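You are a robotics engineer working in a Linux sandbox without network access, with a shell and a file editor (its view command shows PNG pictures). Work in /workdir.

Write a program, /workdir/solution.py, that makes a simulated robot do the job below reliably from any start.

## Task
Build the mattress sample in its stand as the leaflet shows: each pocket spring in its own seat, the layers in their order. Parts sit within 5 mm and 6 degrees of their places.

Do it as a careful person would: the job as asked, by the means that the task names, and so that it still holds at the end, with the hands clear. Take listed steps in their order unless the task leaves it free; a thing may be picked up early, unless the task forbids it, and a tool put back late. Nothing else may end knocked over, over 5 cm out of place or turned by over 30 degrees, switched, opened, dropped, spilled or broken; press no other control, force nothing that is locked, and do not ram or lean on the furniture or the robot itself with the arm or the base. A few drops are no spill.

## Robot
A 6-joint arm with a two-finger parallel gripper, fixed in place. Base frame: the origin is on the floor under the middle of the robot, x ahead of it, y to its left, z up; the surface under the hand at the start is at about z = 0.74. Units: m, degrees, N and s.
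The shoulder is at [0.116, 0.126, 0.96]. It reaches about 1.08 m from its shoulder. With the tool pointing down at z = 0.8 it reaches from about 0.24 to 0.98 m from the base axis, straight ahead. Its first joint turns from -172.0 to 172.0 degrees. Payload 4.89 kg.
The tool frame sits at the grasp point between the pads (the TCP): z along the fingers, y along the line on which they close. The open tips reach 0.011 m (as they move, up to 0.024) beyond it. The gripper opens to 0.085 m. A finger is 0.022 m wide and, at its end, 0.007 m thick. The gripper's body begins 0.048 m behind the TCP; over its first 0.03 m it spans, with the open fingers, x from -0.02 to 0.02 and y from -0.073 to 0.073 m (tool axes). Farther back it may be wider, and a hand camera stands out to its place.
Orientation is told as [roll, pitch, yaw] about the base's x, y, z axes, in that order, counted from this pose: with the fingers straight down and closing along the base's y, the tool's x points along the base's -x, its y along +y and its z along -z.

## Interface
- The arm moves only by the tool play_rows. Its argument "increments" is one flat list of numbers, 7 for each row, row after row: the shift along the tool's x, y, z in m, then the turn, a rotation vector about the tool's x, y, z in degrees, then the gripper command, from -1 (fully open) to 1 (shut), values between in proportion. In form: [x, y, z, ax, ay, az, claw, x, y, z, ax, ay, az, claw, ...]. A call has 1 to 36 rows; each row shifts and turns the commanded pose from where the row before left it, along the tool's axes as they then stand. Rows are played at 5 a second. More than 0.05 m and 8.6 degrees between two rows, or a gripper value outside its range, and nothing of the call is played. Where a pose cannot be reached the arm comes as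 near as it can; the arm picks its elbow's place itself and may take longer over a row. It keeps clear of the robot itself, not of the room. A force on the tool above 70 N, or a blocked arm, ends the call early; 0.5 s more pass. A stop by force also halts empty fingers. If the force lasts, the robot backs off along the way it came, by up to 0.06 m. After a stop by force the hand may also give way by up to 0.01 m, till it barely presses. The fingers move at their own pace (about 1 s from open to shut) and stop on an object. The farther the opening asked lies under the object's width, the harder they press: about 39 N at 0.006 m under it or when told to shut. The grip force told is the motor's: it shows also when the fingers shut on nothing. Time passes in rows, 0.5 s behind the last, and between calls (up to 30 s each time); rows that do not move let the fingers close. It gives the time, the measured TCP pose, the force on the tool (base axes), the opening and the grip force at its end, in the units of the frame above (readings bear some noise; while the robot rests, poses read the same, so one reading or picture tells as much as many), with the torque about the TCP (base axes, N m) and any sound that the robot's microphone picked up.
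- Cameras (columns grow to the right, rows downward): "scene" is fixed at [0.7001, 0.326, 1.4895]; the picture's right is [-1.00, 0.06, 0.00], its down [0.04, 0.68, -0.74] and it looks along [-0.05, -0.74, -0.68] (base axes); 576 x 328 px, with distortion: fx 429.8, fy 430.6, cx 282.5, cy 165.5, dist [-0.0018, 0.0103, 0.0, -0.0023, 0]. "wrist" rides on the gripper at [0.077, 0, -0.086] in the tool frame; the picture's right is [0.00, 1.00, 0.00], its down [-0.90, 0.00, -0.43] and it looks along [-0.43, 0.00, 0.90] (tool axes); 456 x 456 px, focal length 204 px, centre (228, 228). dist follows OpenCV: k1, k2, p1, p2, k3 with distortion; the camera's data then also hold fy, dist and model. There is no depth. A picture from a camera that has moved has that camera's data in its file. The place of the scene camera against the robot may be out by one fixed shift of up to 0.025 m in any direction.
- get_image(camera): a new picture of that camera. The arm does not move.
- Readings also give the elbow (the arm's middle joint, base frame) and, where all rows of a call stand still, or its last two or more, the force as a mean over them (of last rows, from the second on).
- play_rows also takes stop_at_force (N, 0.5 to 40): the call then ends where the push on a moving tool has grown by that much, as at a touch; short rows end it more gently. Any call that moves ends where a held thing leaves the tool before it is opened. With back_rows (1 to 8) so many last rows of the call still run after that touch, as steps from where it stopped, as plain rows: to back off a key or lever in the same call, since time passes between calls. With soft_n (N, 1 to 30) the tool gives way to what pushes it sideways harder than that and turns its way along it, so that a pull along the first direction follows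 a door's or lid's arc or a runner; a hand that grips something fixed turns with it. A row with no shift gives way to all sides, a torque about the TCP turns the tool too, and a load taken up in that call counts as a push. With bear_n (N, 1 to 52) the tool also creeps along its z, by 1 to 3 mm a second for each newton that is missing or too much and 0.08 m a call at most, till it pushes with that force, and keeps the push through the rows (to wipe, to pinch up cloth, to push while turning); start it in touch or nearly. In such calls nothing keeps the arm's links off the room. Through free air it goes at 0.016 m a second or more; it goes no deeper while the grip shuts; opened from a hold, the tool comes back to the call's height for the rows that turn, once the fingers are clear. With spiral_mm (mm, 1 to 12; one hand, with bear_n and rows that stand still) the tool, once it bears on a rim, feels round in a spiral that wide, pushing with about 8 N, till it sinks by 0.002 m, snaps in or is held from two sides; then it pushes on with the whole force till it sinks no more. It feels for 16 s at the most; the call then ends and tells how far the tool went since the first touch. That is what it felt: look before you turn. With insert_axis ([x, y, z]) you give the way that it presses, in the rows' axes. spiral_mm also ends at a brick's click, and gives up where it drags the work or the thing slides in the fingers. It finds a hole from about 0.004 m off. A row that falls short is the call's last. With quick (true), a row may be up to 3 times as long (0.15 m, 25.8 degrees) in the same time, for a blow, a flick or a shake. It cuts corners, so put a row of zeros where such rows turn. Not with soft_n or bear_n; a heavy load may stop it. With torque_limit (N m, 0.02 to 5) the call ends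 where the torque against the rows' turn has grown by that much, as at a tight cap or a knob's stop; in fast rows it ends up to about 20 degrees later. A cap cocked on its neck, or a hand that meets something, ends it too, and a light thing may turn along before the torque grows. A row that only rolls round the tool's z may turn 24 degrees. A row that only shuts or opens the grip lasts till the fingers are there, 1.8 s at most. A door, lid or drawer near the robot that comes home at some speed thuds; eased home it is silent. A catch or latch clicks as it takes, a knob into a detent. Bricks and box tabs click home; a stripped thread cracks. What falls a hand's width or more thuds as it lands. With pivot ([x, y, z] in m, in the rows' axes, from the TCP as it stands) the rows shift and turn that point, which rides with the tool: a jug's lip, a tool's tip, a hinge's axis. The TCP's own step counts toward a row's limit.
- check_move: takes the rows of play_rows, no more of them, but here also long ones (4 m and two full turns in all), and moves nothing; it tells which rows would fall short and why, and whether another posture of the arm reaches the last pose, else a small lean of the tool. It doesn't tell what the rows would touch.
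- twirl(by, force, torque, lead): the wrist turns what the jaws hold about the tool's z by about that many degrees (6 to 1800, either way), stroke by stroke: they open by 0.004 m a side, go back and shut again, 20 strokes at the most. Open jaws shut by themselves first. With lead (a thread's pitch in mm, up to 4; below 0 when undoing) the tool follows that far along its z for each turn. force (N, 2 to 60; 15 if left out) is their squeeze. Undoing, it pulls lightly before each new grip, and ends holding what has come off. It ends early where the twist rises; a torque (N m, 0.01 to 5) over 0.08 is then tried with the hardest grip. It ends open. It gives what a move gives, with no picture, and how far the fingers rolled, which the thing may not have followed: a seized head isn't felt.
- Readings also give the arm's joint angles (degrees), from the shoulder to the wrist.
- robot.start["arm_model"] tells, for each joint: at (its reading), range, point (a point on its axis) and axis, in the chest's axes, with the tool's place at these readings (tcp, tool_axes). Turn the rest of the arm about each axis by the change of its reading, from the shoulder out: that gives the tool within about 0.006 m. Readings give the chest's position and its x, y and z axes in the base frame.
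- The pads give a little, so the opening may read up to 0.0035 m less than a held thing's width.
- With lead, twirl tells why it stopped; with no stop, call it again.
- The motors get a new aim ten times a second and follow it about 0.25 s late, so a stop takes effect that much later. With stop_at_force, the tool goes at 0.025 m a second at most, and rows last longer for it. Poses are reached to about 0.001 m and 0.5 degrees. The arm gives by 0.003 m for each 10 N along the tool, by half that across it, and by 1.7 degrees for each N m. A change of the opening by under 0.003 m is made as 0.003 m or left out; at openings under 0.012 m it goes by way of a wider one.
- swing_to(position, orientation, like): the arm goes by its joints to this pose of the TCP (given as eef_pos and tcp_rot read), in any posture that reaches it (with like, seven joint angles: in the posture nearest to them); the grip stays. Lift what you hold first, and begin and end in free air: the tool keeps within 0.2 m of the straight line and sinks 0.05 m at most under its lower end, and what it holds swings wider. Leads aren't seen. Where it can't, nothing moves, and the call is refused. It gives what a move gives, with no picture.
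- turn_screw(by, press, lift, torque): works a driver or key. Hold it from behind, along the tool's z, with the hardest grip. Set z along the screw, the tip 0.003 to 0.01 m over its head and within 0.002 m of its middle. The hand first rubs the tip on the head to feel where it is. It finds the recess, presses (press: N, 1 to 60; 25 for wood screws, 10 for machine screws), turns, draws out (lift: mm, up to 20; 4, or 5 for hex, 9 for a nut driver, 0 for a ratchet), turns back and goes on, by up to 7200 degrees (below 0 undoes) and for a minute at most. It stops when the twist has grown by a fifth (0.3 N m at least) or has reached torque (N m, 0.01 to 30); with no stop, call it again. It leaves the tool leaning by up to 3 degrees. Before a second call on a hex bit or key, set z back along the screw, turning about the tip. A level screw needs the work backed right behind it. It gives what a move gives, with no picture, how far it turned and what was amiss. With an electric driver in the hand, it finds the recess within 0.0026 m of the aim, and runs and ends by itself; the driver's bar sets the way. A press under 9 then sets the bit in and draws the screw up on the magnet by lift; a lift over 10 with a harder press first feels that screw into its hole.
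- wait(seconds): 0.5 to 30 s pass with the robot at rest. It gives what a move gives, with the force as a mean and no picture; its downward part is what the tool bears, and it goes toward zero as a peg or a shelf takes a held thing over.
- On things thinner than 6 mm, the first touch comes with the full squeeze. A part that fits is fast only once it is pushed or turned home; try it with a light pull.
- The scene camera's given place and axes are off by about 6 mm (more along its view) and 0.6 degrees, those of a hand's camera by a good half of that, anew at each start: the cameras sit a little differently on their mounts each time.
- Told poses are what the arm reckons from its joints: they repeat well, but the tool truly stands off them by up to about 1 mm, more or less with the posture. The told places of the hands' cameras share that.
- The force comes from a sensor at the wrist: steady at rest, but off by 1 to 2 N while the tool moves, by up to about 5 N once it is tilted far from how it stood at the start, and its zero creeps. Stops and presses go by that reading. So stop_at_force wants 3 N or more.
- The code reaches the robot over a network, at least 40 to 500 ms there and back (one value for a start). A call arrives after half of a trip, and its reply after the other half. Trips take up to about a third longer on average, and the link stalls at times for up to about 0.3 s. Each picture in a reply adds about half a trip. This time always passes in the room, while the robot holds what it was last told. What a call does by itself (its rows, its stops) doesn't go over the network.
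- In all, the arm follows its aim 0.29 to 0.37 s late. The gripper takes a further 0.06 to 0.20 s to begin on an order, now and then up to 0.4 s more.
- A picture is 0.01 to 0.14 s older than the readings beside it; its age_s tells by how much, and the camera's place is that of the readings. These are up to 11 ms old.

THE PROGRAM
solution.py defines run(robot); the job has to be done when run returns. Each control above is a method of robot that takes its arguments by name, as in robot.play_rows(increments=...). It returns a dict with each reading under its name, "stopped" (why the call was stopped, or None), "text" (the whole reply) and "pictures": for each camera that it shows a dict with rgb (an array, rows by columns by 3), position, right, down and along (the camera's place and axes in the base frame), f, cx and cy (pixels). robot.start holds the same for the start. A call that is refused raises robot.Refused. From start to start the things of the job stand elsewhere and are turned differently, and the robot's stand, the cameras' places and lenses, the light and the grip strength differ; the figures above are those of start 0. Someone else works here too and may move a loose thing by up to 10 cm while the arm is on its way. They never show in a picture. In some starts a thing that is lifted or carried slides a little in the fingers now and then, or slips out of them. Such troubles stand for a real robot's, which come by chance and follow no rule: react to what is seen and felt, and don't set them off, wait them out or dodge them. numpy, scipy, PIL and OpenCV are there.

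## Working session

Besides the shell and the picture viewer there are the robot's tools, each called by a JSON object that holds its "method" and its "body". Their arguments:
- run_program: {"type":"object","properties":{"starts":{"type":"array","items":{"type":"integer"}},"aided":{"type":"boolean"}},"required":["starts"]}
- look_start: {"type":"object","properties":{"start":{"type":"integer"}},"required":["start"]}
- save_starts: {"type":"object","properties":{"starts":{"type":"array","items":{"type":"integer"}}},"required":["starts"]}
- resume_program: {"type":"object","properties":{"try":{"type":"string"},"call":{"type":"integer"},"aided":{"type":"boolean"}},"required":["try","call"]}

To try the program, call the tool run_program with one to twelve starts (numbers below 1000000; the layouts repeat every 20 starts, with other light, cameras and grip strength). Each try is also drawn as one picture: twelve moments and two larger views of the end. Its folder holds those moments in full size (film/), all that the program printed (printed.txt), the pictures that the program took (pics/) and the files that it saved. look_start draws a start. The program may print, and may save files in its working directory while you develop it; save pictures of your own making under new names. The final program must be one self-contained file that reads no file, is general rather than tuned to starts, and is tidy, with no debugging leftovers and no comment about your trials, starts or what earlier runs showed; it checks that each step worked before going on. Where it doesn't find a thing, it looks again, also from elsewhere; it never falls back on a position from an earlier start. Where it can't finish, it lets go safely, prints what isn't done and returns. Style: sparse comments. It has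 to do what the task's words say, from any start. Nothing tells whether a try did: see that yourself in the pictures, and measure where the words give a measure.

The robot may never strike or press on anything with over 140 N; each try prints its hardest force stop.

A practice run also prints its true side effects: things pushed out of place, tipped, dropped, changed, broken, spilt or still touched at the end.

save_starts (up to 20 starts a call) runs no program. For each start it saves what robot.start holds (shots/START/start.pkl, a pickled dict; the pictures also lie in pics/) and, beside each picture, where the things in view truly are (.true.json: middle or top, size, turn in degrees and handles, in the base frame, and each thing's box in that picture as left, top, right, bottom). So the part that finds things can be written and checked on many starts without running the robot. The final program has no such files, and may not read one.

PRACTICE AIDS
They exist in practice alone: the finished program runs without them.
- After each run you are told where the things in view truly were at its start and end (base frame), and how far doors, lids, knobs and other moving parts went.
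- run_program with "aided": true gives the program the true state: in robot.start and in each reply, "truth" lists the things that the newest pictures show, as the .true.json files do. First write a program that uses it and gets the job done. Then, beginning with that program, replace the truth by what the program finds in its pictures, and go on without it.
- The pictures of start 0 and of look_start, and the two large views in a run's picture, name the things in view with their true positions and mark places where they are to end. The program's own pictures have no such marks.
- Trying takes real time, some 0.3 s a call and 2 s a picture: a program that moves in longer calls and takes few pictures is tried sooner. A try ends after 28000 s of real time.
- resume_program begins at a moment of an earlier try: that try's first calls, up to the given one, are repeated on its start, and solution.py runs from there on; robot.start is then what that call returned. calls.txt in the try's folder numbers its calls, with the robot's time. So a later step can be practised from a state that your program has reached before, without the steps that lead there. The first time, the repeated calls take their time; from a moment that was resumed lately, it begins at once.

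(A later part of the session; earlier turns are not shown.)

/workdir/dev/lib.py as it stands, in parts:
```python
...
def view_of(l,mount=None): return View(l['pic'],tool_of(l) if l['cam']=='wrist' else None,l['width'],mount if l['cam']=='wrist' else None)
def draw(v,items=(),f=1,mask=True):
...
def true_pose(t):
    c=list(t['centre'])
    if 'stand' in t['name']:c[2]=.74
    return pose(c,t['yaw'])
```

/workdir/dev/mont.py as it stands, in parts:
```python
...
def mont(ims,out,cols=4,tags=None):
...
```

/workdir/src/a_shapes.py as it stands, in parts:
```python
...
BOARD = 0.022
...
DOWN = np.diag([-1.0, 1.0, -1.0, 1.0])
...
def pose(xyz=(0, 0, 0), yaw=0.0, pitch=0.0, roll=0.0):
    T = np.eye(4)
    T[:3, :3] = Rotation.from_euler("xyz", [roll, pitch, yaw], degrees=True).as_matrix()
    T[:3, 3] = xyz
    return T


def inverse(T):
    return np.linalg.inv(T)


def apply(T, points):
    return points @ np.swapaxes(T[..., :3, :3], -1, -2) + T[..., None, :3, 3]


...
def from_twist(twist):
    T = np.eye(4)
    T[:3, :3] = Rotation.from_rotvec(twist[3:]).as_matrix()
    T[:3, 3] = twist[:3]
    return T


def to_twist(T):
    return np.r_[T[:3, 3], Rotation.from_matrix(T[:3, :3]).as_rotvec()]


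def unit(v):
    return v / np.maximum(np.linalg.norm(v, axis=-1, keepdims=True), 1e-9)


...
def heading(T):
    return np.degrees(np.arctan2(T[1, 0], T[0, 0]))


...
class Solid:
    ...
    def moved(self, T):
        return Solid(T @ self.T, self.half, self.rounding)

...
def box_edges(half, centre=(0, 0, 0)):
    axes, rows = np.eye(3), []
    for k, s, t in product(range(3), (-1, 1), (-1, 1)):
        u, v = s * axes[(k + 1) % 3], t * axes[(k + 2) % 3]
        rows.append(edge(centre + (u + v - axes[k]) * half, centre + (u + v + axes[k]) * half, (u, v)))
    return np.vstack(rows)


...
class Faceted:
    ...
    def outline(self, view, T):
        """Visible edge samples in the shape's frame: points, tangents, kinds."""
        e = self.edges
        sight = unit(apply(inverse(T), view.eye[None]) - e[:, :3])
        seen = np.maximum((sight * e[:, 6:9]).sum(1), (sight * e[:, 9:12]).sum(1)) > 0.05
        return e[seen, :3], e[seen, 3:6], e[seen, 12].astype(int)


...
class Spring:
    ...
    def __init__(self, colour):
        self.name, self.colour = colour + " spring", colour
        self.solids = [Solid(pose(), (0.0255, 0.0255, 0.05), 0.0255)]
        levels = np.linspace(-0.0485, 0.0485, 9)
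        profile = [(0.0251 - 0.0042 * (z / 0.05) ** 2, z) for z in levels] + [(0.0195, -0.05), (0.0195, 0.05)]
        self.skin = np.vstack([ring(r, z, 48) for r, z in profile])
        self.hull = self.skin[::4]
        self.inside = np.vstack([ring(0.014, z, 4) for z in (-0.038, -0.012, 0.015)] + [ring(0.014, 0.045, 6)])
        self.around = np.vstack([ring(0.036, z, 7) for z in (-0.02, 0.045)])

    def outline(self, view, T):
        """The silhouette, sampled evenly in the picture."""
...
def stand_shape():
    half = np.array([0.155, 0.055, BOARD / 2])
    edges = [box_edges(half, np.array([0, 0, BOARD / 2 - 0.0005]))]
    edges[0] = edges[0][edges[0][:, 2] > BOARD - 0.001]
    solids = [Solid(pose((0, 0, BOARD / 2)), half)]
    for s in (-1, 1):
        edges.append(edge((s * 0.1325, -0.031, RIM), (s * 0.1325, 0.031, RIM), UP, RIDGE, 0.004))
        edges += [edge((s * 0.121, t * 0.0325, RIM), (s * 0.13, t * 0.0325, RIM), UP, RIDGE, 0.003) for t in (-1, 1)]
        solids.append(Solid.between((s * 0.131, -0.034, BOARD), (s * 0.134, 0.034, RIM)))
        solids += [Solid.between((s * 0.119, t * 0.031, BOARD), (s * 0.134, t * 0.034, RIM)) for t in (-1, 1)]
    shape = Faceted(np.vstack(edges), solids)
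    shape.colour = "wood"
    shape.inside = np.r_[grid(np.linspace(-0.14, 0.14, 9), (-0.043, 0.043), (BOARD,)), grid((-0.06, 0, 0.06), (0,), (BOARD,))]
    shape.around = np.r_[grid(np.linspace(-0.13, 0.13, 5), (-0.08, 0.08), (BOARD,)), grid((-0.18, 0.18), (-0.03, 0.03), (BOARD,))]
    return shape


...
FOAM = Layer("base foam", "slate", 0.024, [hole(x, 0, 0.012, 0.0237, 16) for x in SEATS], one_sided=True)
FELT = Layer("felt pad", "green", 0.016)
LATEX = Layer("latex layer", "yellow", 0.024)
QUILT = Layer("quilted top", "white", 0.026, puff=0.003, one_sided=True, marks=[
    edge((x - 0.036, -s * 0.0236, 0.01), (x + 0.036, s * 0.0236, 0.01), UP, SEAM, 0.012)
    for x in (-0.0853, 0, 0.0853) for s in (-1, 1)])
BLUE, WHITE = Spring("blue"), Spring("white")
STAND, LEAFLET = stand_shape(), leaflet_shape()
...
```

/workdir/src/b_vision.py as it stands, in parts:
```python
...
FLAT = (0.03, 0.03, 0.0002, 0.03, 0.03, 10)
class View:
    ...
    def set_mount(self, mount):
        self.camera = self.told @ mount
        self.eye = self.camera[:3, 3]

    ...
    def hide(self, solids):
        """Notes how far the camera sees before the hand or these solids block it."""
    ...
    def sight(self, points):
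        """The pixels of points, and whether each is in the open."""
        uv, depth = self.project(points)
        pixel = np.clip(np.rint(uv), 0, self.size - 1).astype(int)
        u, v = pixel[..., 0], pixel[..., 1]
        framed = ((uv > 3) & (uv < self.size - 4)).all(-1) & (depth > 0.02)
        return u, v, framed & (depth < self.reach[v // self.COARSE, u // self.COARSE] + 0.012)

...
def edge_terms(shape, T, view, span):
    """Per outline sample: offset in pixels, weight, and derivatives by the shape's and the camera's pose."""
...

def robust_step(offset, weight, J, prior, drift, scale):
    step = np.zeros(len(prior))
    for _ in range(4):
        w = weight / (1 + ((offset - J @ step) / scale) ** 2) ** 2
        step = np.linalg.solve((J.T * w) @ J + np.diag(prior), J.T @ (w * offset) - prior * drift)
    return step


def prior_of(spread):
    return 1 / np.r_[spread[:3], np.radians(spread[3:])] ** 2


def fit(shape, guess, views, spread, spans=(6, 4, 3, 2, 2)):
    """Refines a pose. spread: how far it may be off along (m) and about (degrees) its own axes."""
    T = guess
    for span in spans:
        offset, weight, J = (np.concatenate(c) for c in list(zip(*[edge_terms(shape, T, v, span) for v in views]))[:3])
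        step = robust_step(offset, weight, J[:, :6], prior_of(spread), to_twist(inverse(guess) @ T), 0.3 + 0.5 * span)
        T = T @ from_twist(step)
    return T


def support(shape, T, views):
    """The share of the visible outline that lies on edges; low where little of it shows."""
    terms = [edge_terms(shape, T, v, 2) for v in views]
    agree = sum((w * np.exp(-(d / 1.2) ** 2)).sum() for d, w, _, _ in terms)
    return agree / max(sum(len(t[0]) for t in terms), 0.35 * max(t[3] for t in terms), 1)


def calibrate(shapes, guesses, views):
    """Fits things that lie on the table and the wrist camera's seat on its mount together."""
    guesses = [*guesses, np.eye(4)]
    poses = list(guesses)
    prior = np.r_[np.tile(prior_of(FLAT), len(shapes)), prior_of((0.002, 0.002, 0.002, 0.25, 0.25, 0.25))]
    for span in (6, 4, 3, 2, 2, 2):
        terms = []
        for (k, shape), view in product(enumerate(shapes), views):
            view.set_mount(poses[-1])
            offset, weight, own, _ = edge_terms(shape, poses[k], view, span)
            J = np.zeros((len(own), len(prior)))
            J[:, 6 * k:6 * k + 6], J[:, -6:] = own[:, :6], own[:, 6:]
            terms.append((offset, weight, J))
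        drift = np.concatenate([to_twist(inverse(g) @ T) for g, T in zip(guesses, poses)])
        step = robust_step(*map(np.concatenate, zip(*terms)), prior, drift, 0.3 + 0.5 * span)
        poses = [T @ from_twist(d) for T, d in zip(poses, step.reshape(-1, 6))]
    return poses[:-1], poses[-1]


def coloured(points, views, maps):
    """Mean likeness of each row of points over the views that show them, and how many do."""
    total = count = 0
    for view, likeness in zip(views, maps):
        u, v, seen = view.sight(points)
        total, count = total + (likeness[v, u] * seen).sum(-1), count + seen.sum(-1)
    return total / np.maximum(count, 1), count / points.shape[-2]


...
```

```bash
cd /workdir && python3 - <<'E'
p='src/b_vision.py';s=open(p).read()
a=s.index("def calibrate");b=s.index("def coloured")
s=s[:a]+'''def calibrate(guess, views):
    """Fits the stand and the wrist camera's seat on its mount together."""
    T, mount = guess, np.eye(4)
    prior = np.r_[prior_of(FLAT), prior_of((0.003, 0.003, 0.004, 0.3, 0.3, 0.3))]
    for span in (12, 10, 8, 6, 4, 3, 2, 2):
        drift = np.r_[to_twist(inverse(guess) @ T), to_twist(mount)]
        step = robust_step(*all_terms(STAND, T, views, span), prior, drift, span)
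        T, mount = T @ from_twist(step[:6]), mount @ from_twist(step[6:])
        for view in views:
            view.set_mount(mount)
    return T, mount


'''+s[b:]
s=s.replace('''def robust_step(offset, weight, J, prior, drift, scale):
    step = np.zeros(len(prior))
''','''def all_terms(shape, T, views, span):
    terms = [edge_terms(shape, T, view, span) for view in views]
    return [np.concatenate([t[k] for t in terms]) for k in range(3)]


def robust_step(offset, weight, J, prior, drift, span):
    step, scale, J = np.zeros(len(prior)), 0.3 + 0.5 * span, J[:, :len(prior)]
''')
s=s.replace('''        offset, weight, J = (np.concatenate(c) for c in list(zip(*[edge_terms(shape, T, v, span) for v in views]))[:3])
        step = robust_step(offset, weight, J[:, :6], prior_of(spread), to_twist(inverse(guess) @ T), 0.3 + 0.5 * span)
''','''        step = robust_step(*all_terms(shape, T, views, span), prior_of(spread), to_twist(inverse(guess) @ T), span)
''')
open(p,'w').write(s)
p='src/a_shapes.py';s=open(p).read()
s=s.replace("edges = [box_edges(half, np.array([0, 0, BOARD / 2 - 0.0005]))]\n    edges[0] = edges[0][edges[0][:, 2] > BOARD - 0.001]","edges = [box_edges(half - [0, 0, 0.0008], np.array([0, 0, BOARD / 2 + 0.0003]))]")
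open(p,'w').write(s)
E
cat >> dev/lib.py <<'E'
SH=[FOAM,WHITE,BLUE,BLUE,WHITE,FELT,LATEX,QUILT]
def load(s):
    L=pickle.load(open(f'runs/004_start{s}/log.pkl','rb'))
    S=true_pose([t for t in L[4]['truth'] if 'stand' in t['name']][0])
    V=[view_of(l) for l in L[:6]]
    for v in V: v.hide([x.moved(S) for x in STAND.solids[1:]])
    T,M=calibrate(S,V)
    return L,S,T,M,V
E
cat > dev/t_spr.py <<'E'
from dev.lib import *
ims=[];R=[]
for s in (2,3,4,6,7,17):
    L,S,T,M,V=load(s)
    print(s,to_twist(inverse(S)@T)[:2]*1000,to_twist(M)[:3]*1000,support(STAND,T,V).round(2))
    P=[true_pose(t) for t in L[4]['truth'][:8]]
    for k in range(1,5):
        for v in V: v.hide([x.moved(T) for x in STAND.solids[1:]]+[x.moved(P[j]) for j in range(1,5) if j!=k for x in SH[j].solids])
        F=fit(SH[k],P[k],V,FLAT)
        for v in V:
            loc,tan,_=SH[k].outline(v,F);seen=v.sight(apply(F,loc))[2]
            if seen.sum()<4: continue
            o,w,J,_=edge_terms(SH[k],F,v,3);loc=loc[seen]
            rad=unit(loc[:,:2]);R+=list(np.c_[loc[:,2],o,w,(J[:,:2]*rad).sum(1),J[:,2],np.full(len(o),SH[k] is WHITE)])
    if s in(4,7):
        print([(i,l['tag']) for i,l in enumerate(L)][6:30])
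R=np.array(R)
for c in (0,1):
  for a,b in ((-.051,-.048),(-.048,-.04),(-.04,-.03),(-.03,-.02),(-.02,-.01),(-.01,0),(0,.01),(.01,.02),(.02,.03),(.03,.04),(.04,.048),(.048,.051)):
    r=R[(R[:,0]>a)&(R[:,0]<=b)&(R[:,5]==c)]
    x=robust_step(r[:,1],r[:,2],r[:,3:5],np.array([1e3,1e3 if abs(a+b)>.098 else 1e12]),np.zeros(2),1.)
    print(c,a,b,len(r),x*1000,np.median(abs(r[:,1]-r[:,3:5]@x)).round(2))
E
python3 -m dev.t_spr
```

```text
2 [ 0.93 -0.09] [-0.26 -1.83 -3.07] 0.93
3 [ 1.16 -0.29] [ 1.33 -0.71 -2.81] 0.93
4 [1.01 0.43] [-2.69 -3.44 -2.34] 0.9
[(6, 'near base foam'), (7, 'grip base foam'), (8, 'over base foam'), (9, 'left base foam'), (10, 'near pocket spring'), (11, 'grip pocket spring'), (12, 'over pocket spring'), (13, 'left pocket spring'), (14, 'near pocket spring'), (15, 'grip pocket spring'), (16, 'over pocket spring'), (17, 'left pocket spring'), (18, 'near pocket spring'), (19, 'grip pocket spring'), (20, 'over pocket spring'), (21, 'left pocket spring'), (22, 'near pocket spring'), (23, 'grip pocket spring'), (24, 'over pocket spring'), (25, 'left pocket spring'), (26, 'near felt pad'), (27, 'grip felt pad'), (28, 'over felt pad'), (29, 'left felt pad')]
6 [1.11 0.94] [0.11 1.39 3.01] 0.94
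7 [-1.23 -0.45] [-1.79  0.09  6.13] 0.92
[(6, 'near base foam'), (7, 'grip base foam'), (8, 'over base foam'), (9, 'left base foam'), (10, 'near pocket spring'), (11, 'grip pocket spring'), (12, 'over pocket spring'), (13, 'left pocket spring'), (14, 'near pocket spring'), (15, 'grip pocket spring'), (16, 'over pocket spring'), (17, 'left pocket spring'), (18, 'near pocket spring'), (19, 'grip pocket spring'), (20, 'over pocket spring'), (21, 'left pocket spring'), (22, 'near pocket spring'), (23, 'grip pocket spring'), (24, 'over pocket spring'), (25, 'left pocket spring'), (26, 'near felt pad'), (27, 'grip felt pad'), (28, 'over felt pad'), (29, 'left felt pad')]
17 [-0.58 -0.64] [-2.81  2.67 -0.79] 0.93
0 -0.051 -0.048 686 [0.17 0.51] 0.1
0 -0.048 -0.04 114 [0.17 0.  ] 0.15
0 -0.04 -0.03 204 [0.3 0. ] 0.13
0 -0.03 -0.02 202 [ 0.38 -0.  ] 0.15
0 -0.02 -0.01 225 [0.4 0. ] 0.15
0 -0.01 0 249 [0.42 0.  ] 0.15
0 0 0.01 183 [ 0.41 -0.  ] 0.14
0 0.01 0.02 250 [ 0.39 -0.  ] 0.17
0 0.02 0.03 264 [ 0.34 -0.  ] 0.16
0 0.03 0.04 261 [ 0.24 -0.  ] 0.19
0 0.04 0.048 174 [ 0.12 -0.  ] 0.18
0 0.048 0.051 1024 [-0.16  0.21] 0.15
1 -0.051 -0.048 767 [0.29 1.65] 0.17
1 -0.048 -0.04 116 [0.36 0.  ] 0.15
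1 -0.04 -0.03 241 [0.64 0.  ] 0.12
1 -0.03 -0.02 273 [0.78 0.  ] 0.09
1 -0.02 -0.01 265 [0.86 0.  ] 0.09
1 -0.01 0 269 [ 0.91 -0.  ] 0.08
1 0 0.01 210 [0.88 0.  ] 0.11
1 0.01 0.02 292 [ 0.84 -0.  ] 0.1
1 0.02 0.03 290 [ 0.73 -0.  ] 0.12
1 0.03 0.04 309 [ 0.49 -0.  ] 0.19
1 0.04 0.048 190 [0.29 0.  ] 0.17
1 0.048 0.051 1260 [0.11 0.32] 0.14
```

```bash
cd /workdir && python3 - <<'E'
p='src/a_shapes.py';s=open(p).read()
s=s.replace("(0.0251 - 0.0042 * (z / 0.05) ** 2, z)","(0.0257 - 0.0048 * (z / 0.05) ** 2, z)")
open(p,'w').write(s)
E
cat > dev/t_hand.py <<'E'
from dev.lib import *
ims=[]
for s in (2,4,7,17):
    L,S,T,M,V=load(s)
    if s==2: print(L[12]['truth'][1])
    for i in range(10,26):
        l=L[i]
        if 'spring' not in l['tag'] or l['tag'][:4] not in('grip','over'):continue
        v=view_of(l,M)
        k=min(range(1,5),key=lambda k:np.linalg.norm(np.array(l['truth'][k]['centre'])-v.tool[:3,3]))
        P=pose(l['truth'][k]['centre'],heading(v.tool))
        G=v.tool@DOWN@pose((0,0,-.03))@pose(yaw=180)
        F=fit(SH[k],G,[v],(.004,.001,.008,2,5,.01))
        a=inverse(G)@F
        print(s,i,l['tag'][:4],SH[k].colour,'true',(inverse(G)@P)[:3,3]*1000,'fit',a[:3,3]*1000,np.degrees(to_twist(a)[3:5]),'bottom',(apply(a,np.array([[0,0,-.05]]))[0,:2]*1000),support(SH[k],F,[v]).round(2),l['truth'][k].get('tilt'))
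        if s in (4,7) and i<18: ims.append(draw(v,[(SH[k],F)],1))
mont(ims,'pics/w.png')
E
python3 -m dev.t_hand
```

```text
{'name': 'pocket spring', 'centre': [0.566, -0.38, 0.95], 'size': [0.051, 0.051, 0.1], 'yaw': -104.0, 'tilt': 1, 'foot_top_z': [0.9, 1.001]}
2 11 grip white true [-0.29 -0.3   0.2 ] fit [-0.23  0.77  0.07] [-0.13  0.25] bottom [-0.45  0.66] 0.8 0
2 12 over white true [-0.11 -0.74 -0.3 ] fit [ 1.1  -0.76  0.  ] [-0.24 -0.25] bottom [ 1.32 -0.97] 0.91 1
2 15 grip blue true [-0.14  0.09 -0.2 ] fit [-0.24  0.7   0.05] [-0.05 -0.55] bottom [0.24 0.66] 0.91 0
2 16 over blue true [-0.6  -0.14 -0.5 ] fit [ 0.13 -0.7  -0.39] [ 0.03 -0.65] bottom [ 0.7  -0.68] 0.9 0
2 19 grip blue true [ 0.77  0.08 -0.9 ] fit [ 1.31 -0.48 -0.94] [-0.17 -0.24] bottom [ 1.52 -0.63] 0.91 0
2 20 over blue true [ 0.27  0.38 -1.2 ] fit [-0.08  0.79 -0.92] [-0.05 -0.12] bottom [0.02 0.74] 0.91 0
2 23 grip white true [-0.03 -0.3   0.4 ] fit [0.79 0.37 0.71] [ 0.33 -0.31] bottom [1.06 0.65] 0.83 0
2 24 over white true [0.9  0.09 0.5 ] fit [0.32 0.52 0.15] [0.24 0.4 ] bottom [-0.03  0.72] 0.9 0
4 11 grip white true [-1.41 -0.09  0.5 ] fit [-0.42  0.07  1.2 ] [0.03 0.04] bottom [-0.45  0.1 ] 0.83 0
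4 12 over white true [-0.95  1.11  0.11] fit [-0.64  0.55  0.95] [ 0.03 -0.52] bottom [-0.19  0.57] 0.82 0
4 15 grip blue true [ 0.13  0.19 -0.1 ] fit [0.22 0.47 0.03] [ 0.33 -0.63] bottom [0.77 0.76] 0.87 0
4 16 over blue true [0.8  0.26 0.  ] fit [1.11 0.18 0.39] [ 0.3  -0.78] bottom [1.79 0.45] 0.89 0
4 19 grip blue true [-0.42 -0.25 -2.  ] fit [-0.55  0.51 -1.77] [ 0.18 -0.45] bottom [-0.16  0.67] 0.89 0
4 20 over blue true [ 0.4  0.2 -2.3] fit [-0.87 -0.21 -1.95] [ 0.17 -0.44] bottom [-0.49 -0.06] 0.92 0
4 23 grip white true [ 0.2  -0.32 -0.9 ] fit [ 0.28  0.66 -0.01] [ 0.27 -0.96] bottom [1.12 0.9 ] 0.81 0
4 24 over white true [ 0.56  0.26 -1.3 ] fit [-0.04 -0.31 -0.86] [ 0.22 -1.39] bottom [ 1.18 -0.12] 0.83 0
7 11 grip white true [ 0.74  0.26 -0.1 ] fit [2.56 0.29 0.64] [-0.19 -0.26] bottom [2.79 0.12] 0.87 0
7 12 over white true [ 2.71 -0.88  0.32] fit [ 2.17 -1.1   0.42] [-0.06  0.26] bottom [ 1.95 -1.15] 0.88 0
7 15 grip blue true [-0.61  1.43 -0.7 ] fit [-0.62 -0.23 -0.4 ] [ 0.08 -0.07] bottom [-0.56 -0.17] 0.86 0
7 16 over blue true [-0.19  0.09 -0.5 ] fit [-1.08 -1.14 -0.31] [ 0.02 -0.19] bottom [-0.91 -1.12] 0.87 0
7 19 grip blue true [-0.95  1.19  0.51] fit [-2.19 -0.45  0.6 ] [ 0.1  -0.52] bottom [-1.74 -0.36] 0.86 0
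7 20 over blue true [-2.17  0.03  0.6 ] fit [-1.92  0.57  0.55] [ 0.12 -0.3 ] bottom [-1.66  0.67] 0.88 1
7 23 grip white true [-8.27  0.74  0.1 ] fit [-6.9   0.04 -3.36] [0.12 2.6 ] bottom [-9.17  0.14] 0.63 0
7 24 over white true [-9.18  0.25 -0.37] fit [-5.92 -0.02  0.42] [-0.88 -1.91] bottom [-4.25 -0.78] 0.69 0
17 11 grip white true [ 0.79 -1.13 -0.7 ] fit [ 1.17 -1.   -0.03] [-0.25 -0.53] bottom [ 1.63 -1.22] 0.9 0
17 12 over white true [ 0.6   0.45 -0.  ] fit [ 0.89  0.6  -0.16] [-0.1  -0.05] bottom [0.93 0.51] 0.91 0
17 15 grip blue true [ 0.19 -1.07  0.2 ] fit [ 0.43 -0.9   0.43] [-0.05 -0.27] bottom [ 0.67 -0.94] 0.91 0
17 16 over blue true [-0.55  1.45  0.61] fit [-0.91  0.72  0.92] [-0.1  -0.07] bottom [-0.85  0.63] 0.89 0
17 19 grip blue true [-0.52  0.51 -1.5 ] fit [ 0.23  0.03 -0.99] [-0.1  -0.05] bottom [ 0.27 -0.06] 0.92 0
17 20 over blue true [ 1.79 -0.75 -1.81] fit [ 1.82 -0.36 -0.95] [ 0.15 -0.65] bottom [ 2.39 -0.23] 0.86 0
17 23 grip white true [ 0.35 -0.85 -0.3 ] fit [ 0.71 -1.05  0.43] [ 0.02 -0.1 ] bottom [ 0.79 -1.04] 0.91 0
17 24 over white true [ 1.55 -0.95  0.1 ] fit [ 2.   -0.6   0.77] [ 0.11 -0.51] bottom [ 2.45 -0.5 ] 0.9 0
```

View /workdir/pics/w.png

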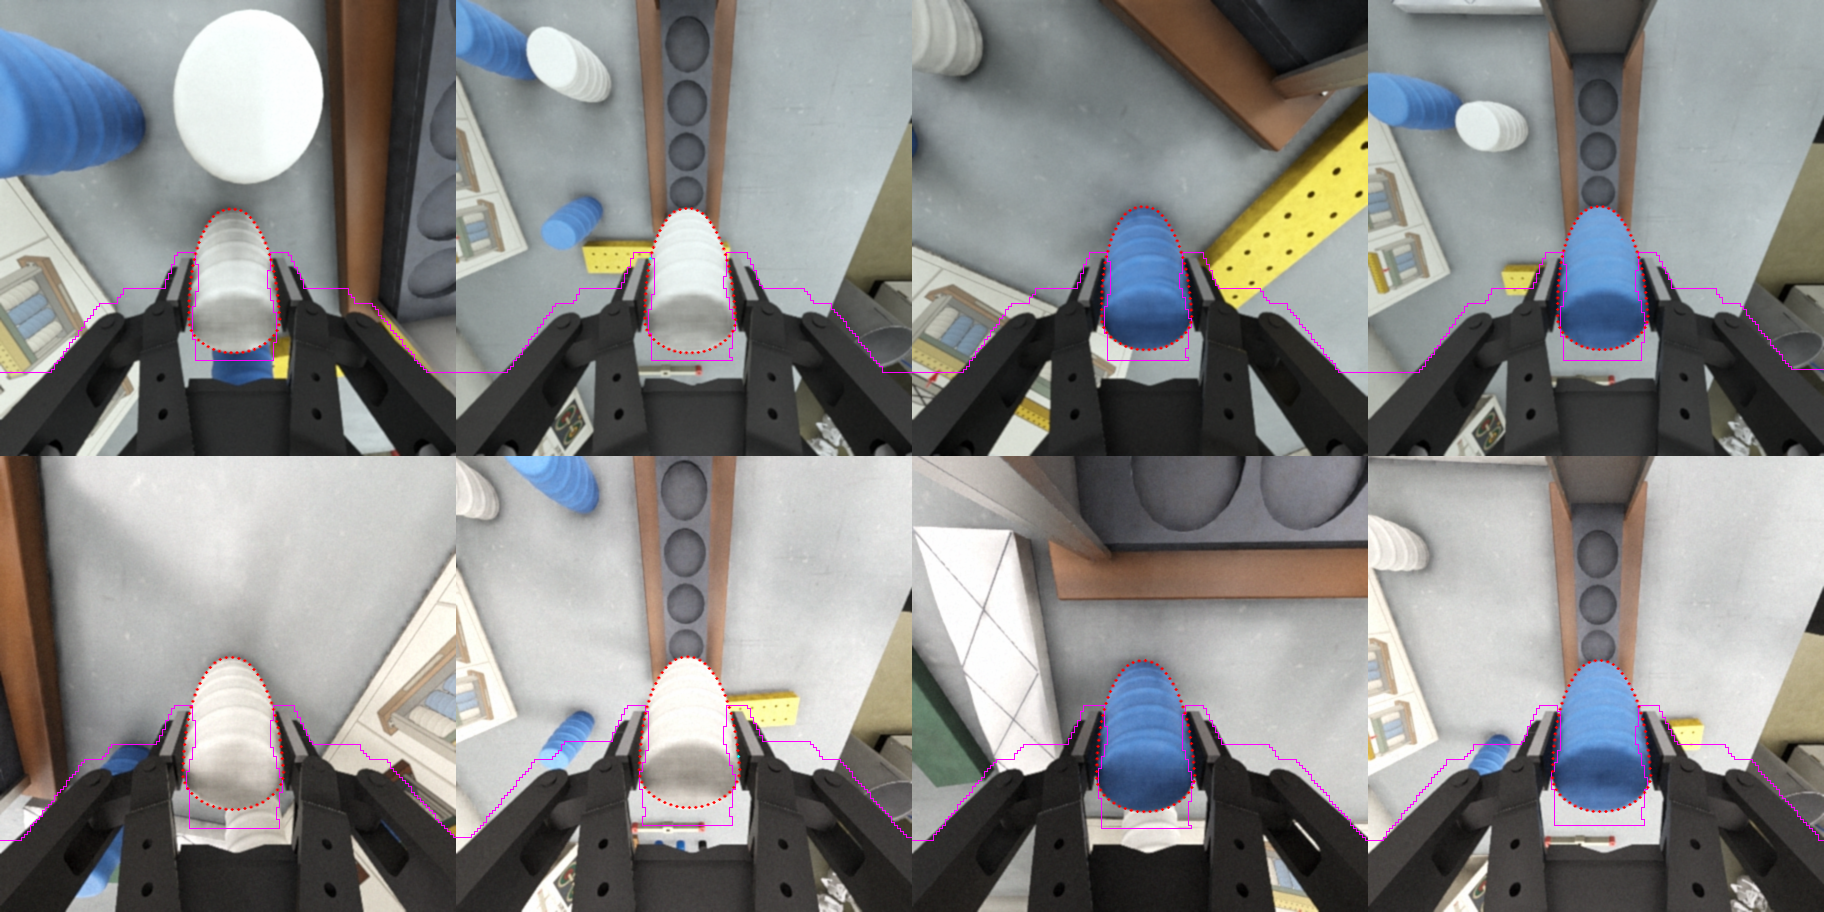

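```bash
cd /workdir && cat dev/leaf.py | head -30; ls pics; python3 dev/kin.py | tail -12; python3 - <<'E'
import json,glob
for s in (5,9,14,15):
    d={}
    for f in glob.glob(f'/workdir/shots/{s}/pics/*.true.json'):
        j=json.load(open(f)); j=j if isinstance(j,list) else j.get('things',j)
        for t in j:
            if any(k in t['name'] for k in('stand','felt','quilt')): d[t['name']]=(t['centre'][:2],t['yaw'])
    print(s,d)
E
```

```text
import pickle,json,cv2,numpy as np
out=[]
for i in range(20):
    d=pickle.load(open(f'shots/{i}/start.pkl','rb')); P=d['pictures']['scene']
    t=json.load(open(f'shots/{i}/pics/000_scene.true.json'))['things']
    g={x['name']:np.array(x['centre'][:2]) for x in t}
    u=g['quilted top']-g['latex layer']; yaw=np.round(np.degrees(np.arctan2(u[1],u[0]))/45)*45
    a=np.radians(yaw); ex=np.array([np.cos(a),np.sin(a),0]); ey=np.array([-np.sin(a),np.cos(a),0])
    c=np.r_[g.get('sample stand',(g['quilted top']+g['latex layer'])/2-0.05*ey[:2]),0.74]
    U,V=np.meshgrid(np.linspace(-0.3,0.35,450),np.linspace(0.34,-0.04,270))
    X=c+U[...,None]*ex+(0.29+V*0.5)[...,None]*ey+(V*0.866)[...,None]*np.array([0,0,1.])
    Q=X-P['position']; z=Q@P['along']
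    m=cv2.remap(P['rgb'][:,:,::-1].copy(),(Q@P['right']/z*P['f']+P['cx']).astype('f4'),(Q@P['down']/z*P['fy']+P['cy']).astype('f4'),cv2.INTER_CUBIC)
    out.append(m)
cv2.imwrite('pics/w.png',np.vstack([np.hstack(out[4*r:4*r+4]) for r in range(5)]))
m0.png
m1.png
w.png
z.png
 [-1. -0.  0.]
 [-0.  1. -0.]]

z 0.62: 0.15(-97,47) 0.02(-114,46) -0.11(-127,46) -0.50(-149,61) free free free free free -0.52R(0,0) -0.46R(0,0) -0.40R(0,0) -0.32R(0,0) -0.22R(0,0) -0.03R(0,0) - 
z 0.69: 0.09(-107,31) 0.06(-109,31) 0.03(-110,33) -0.00(-113,35) -0.04(-115,38) -0.08(-117,41) -0.18(-123,46) free free -0.53R(0,0) -0.47R(0,0) -0.41R(0,0) -0.33R(0,0) -0.24R(0,0) -0.07R(0,0) - 
z 0.76: 0.10(-106,14) 0.06(-109,17) 0.04(-109,21) 0.04(-108,24) 0.02(-109,27) -0.02(-111,31) -0.06(-113,35) -0.11(-116,40) free -0.52R(0,0) -0.47R(0,0) -0.41R(0,0) -0.33R(0,0) -0.24R(0,0) -0.07R(0,0) - 
z 0.83: 0.10(-106,0) 0.07(-107,5) 0.01(-114,10) -0.01(-114,15) 0.02(-109,19) 0.01(-108,23) -0.02(-110,28) -0.06(-112,32) -0.11(-114,38) -0.51R(0,0) -0.46R(0,0) -0.40R(0,0) -0.32R(0,0) -0.21R(0,0) - - 
z 0.9: 0.09(-106,-10) 0.08(-106,-4) 0.03(-111,1) -0.01(-114,7) -0.03(-114,12) 0.00(-109,17) -0.00(-108,21) -0.04(-110,27) -0.08(-112,32) -0.13(-115,39) -0.44R(0,0) -0.37R(0,0) -0.29R(0,0) -0.17R(0,0) - - 
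z 0.97: 0.09(-107,-17) 0.08(-106,-10) 0.04(-110,-4) -0.01(-114,2) -0.03(-114,7) -0.04(-114,13) -0.01(-109,17) -0.02(-109,22) -0.06(-111,28) -0.11(-113,35) -0.40R(0,0) -0.33R(0,0) -0.23R(0,0) -0.08R(0,0) - - 
z 1.04: 0.09(-107,-20) 0.08(-106,-14) 0.04(-109,-8) -0.01(-114,-1) -0.03(-114,4) -0.05(-114,10) -0.02(-110,14) -0.01(-108,20) -0.05(-110,26) -0.10(-112,33) -0.35R(0,0) -0.27R(0,0) -0.15R(0,0) - - - 
z 1.11: 0.09(-107,-21) 0.08(-106,-15) 0.05(-109,-9) -0.02(-114,-3) -0.03(-114,2) -0.05(-114,8) -0.04(-111,13) -0.01(-108,19) -0.05(-110,25) -0.10(-112,33) -0.27R(0,0) -0.17R(0,0) - - - - 
z 1.2: - 0.13(-99,-13) 0.05(-108,-9) -0.02(-115,-2) -0.03(-114,3) -0.05(-114,9) -0.03(-111,14) -0.01(-108,20) -0.06(-111,28) -0.23R(0,0) -0.09R(0,0) - - - - - 5 {'felt pad': ([-0.247, -0.618], 91.0), 'quilted top': ([-0.161, -0.627], -86.0)}
9 {'felt pad': ([-0.23, -0.475], 92.0), 'quilted top': ([-0.134, -0.594], -89.0), 'sample stand': ([0.1, -0.57], 180.0)}
14 {'felt pad': ([-0.317, -0.692], -175.0), 'quilted top': ([-0.118, -0.542], -87.0), 'sample stand': ([0.1, -0.57], 180.0)}
15 {'felt pad': ([-0.273, -0.584], -96.0), 'quilted top': ([-0.103, -0.6], -76.0), 'sample stand': ([0.15, -0.57], 180.0)}
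```

```bash
cd /workdir && cat > dev/t_leaf.py <<'E'
from dev.lib import *
ims=[]
for s in (4,17):
    L,S,T,M,V=load(s)
    t=[t for l in L[:6] for t in l['truth'] if t['name']=='leaflet'];
    t=min(t,key=lambda t:np.linalg.norm(np.array(t['centre'])-S[:3,3]));print(t)
    for cam in ('wrist',):
        best=V[1]
        c=pose(t['centre'][:2]+[.74],t['yaw'])
        if (c[:3,1]@c[:3,3])<0:c=c@pose(yaw=180)
        G=c@pose((0,-.0965,0))
        for v in V:v.hide([])
        F=fit(LEAFLET,G,V,(.02,.02,.005,5,.1,5),(10,8,6,4,2));print(to_twist(inverse(G)@F)*[1000,1000,1000,57,57,57],support(LEAFLET,F,V))
        ims+=[draw(v,[(LEAFLET,F)],1,False) for v in V[:4]]
st=pickle.load(open('shots/0/start.pkl','rb'))
im=cv2.imread('start0/pics/000_scene.png');print(im.shape)
mont(ims,'pics/w.png')
E
python3 -m dev.t_leaf
```

```text
{'name': 'leaflet', 'centre': [0.959, 0.088, 0.873], 'size': [0.42, 0.193, 0.265], 'yaw': -89.0, 'tilt': 0, 'foot_top_z': [0.74, 1.005]}
[ 0.87  0.29  5.12 -1.78 -0.03  0.32] 0.9380986633395697
{'name': 'leaflet', 'centre': [0.964, -0.014, 0.873], 'size': [0.42, 0.193, 0.265], 'yaw': -91.0, 'tilt': 0, 'foot_top_z': [0.74, 1.005]}
[-1.39 -1.41  4.56 -1.73  0.06 -0.28] 0.875786876207324
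(328, 576, 3)
```

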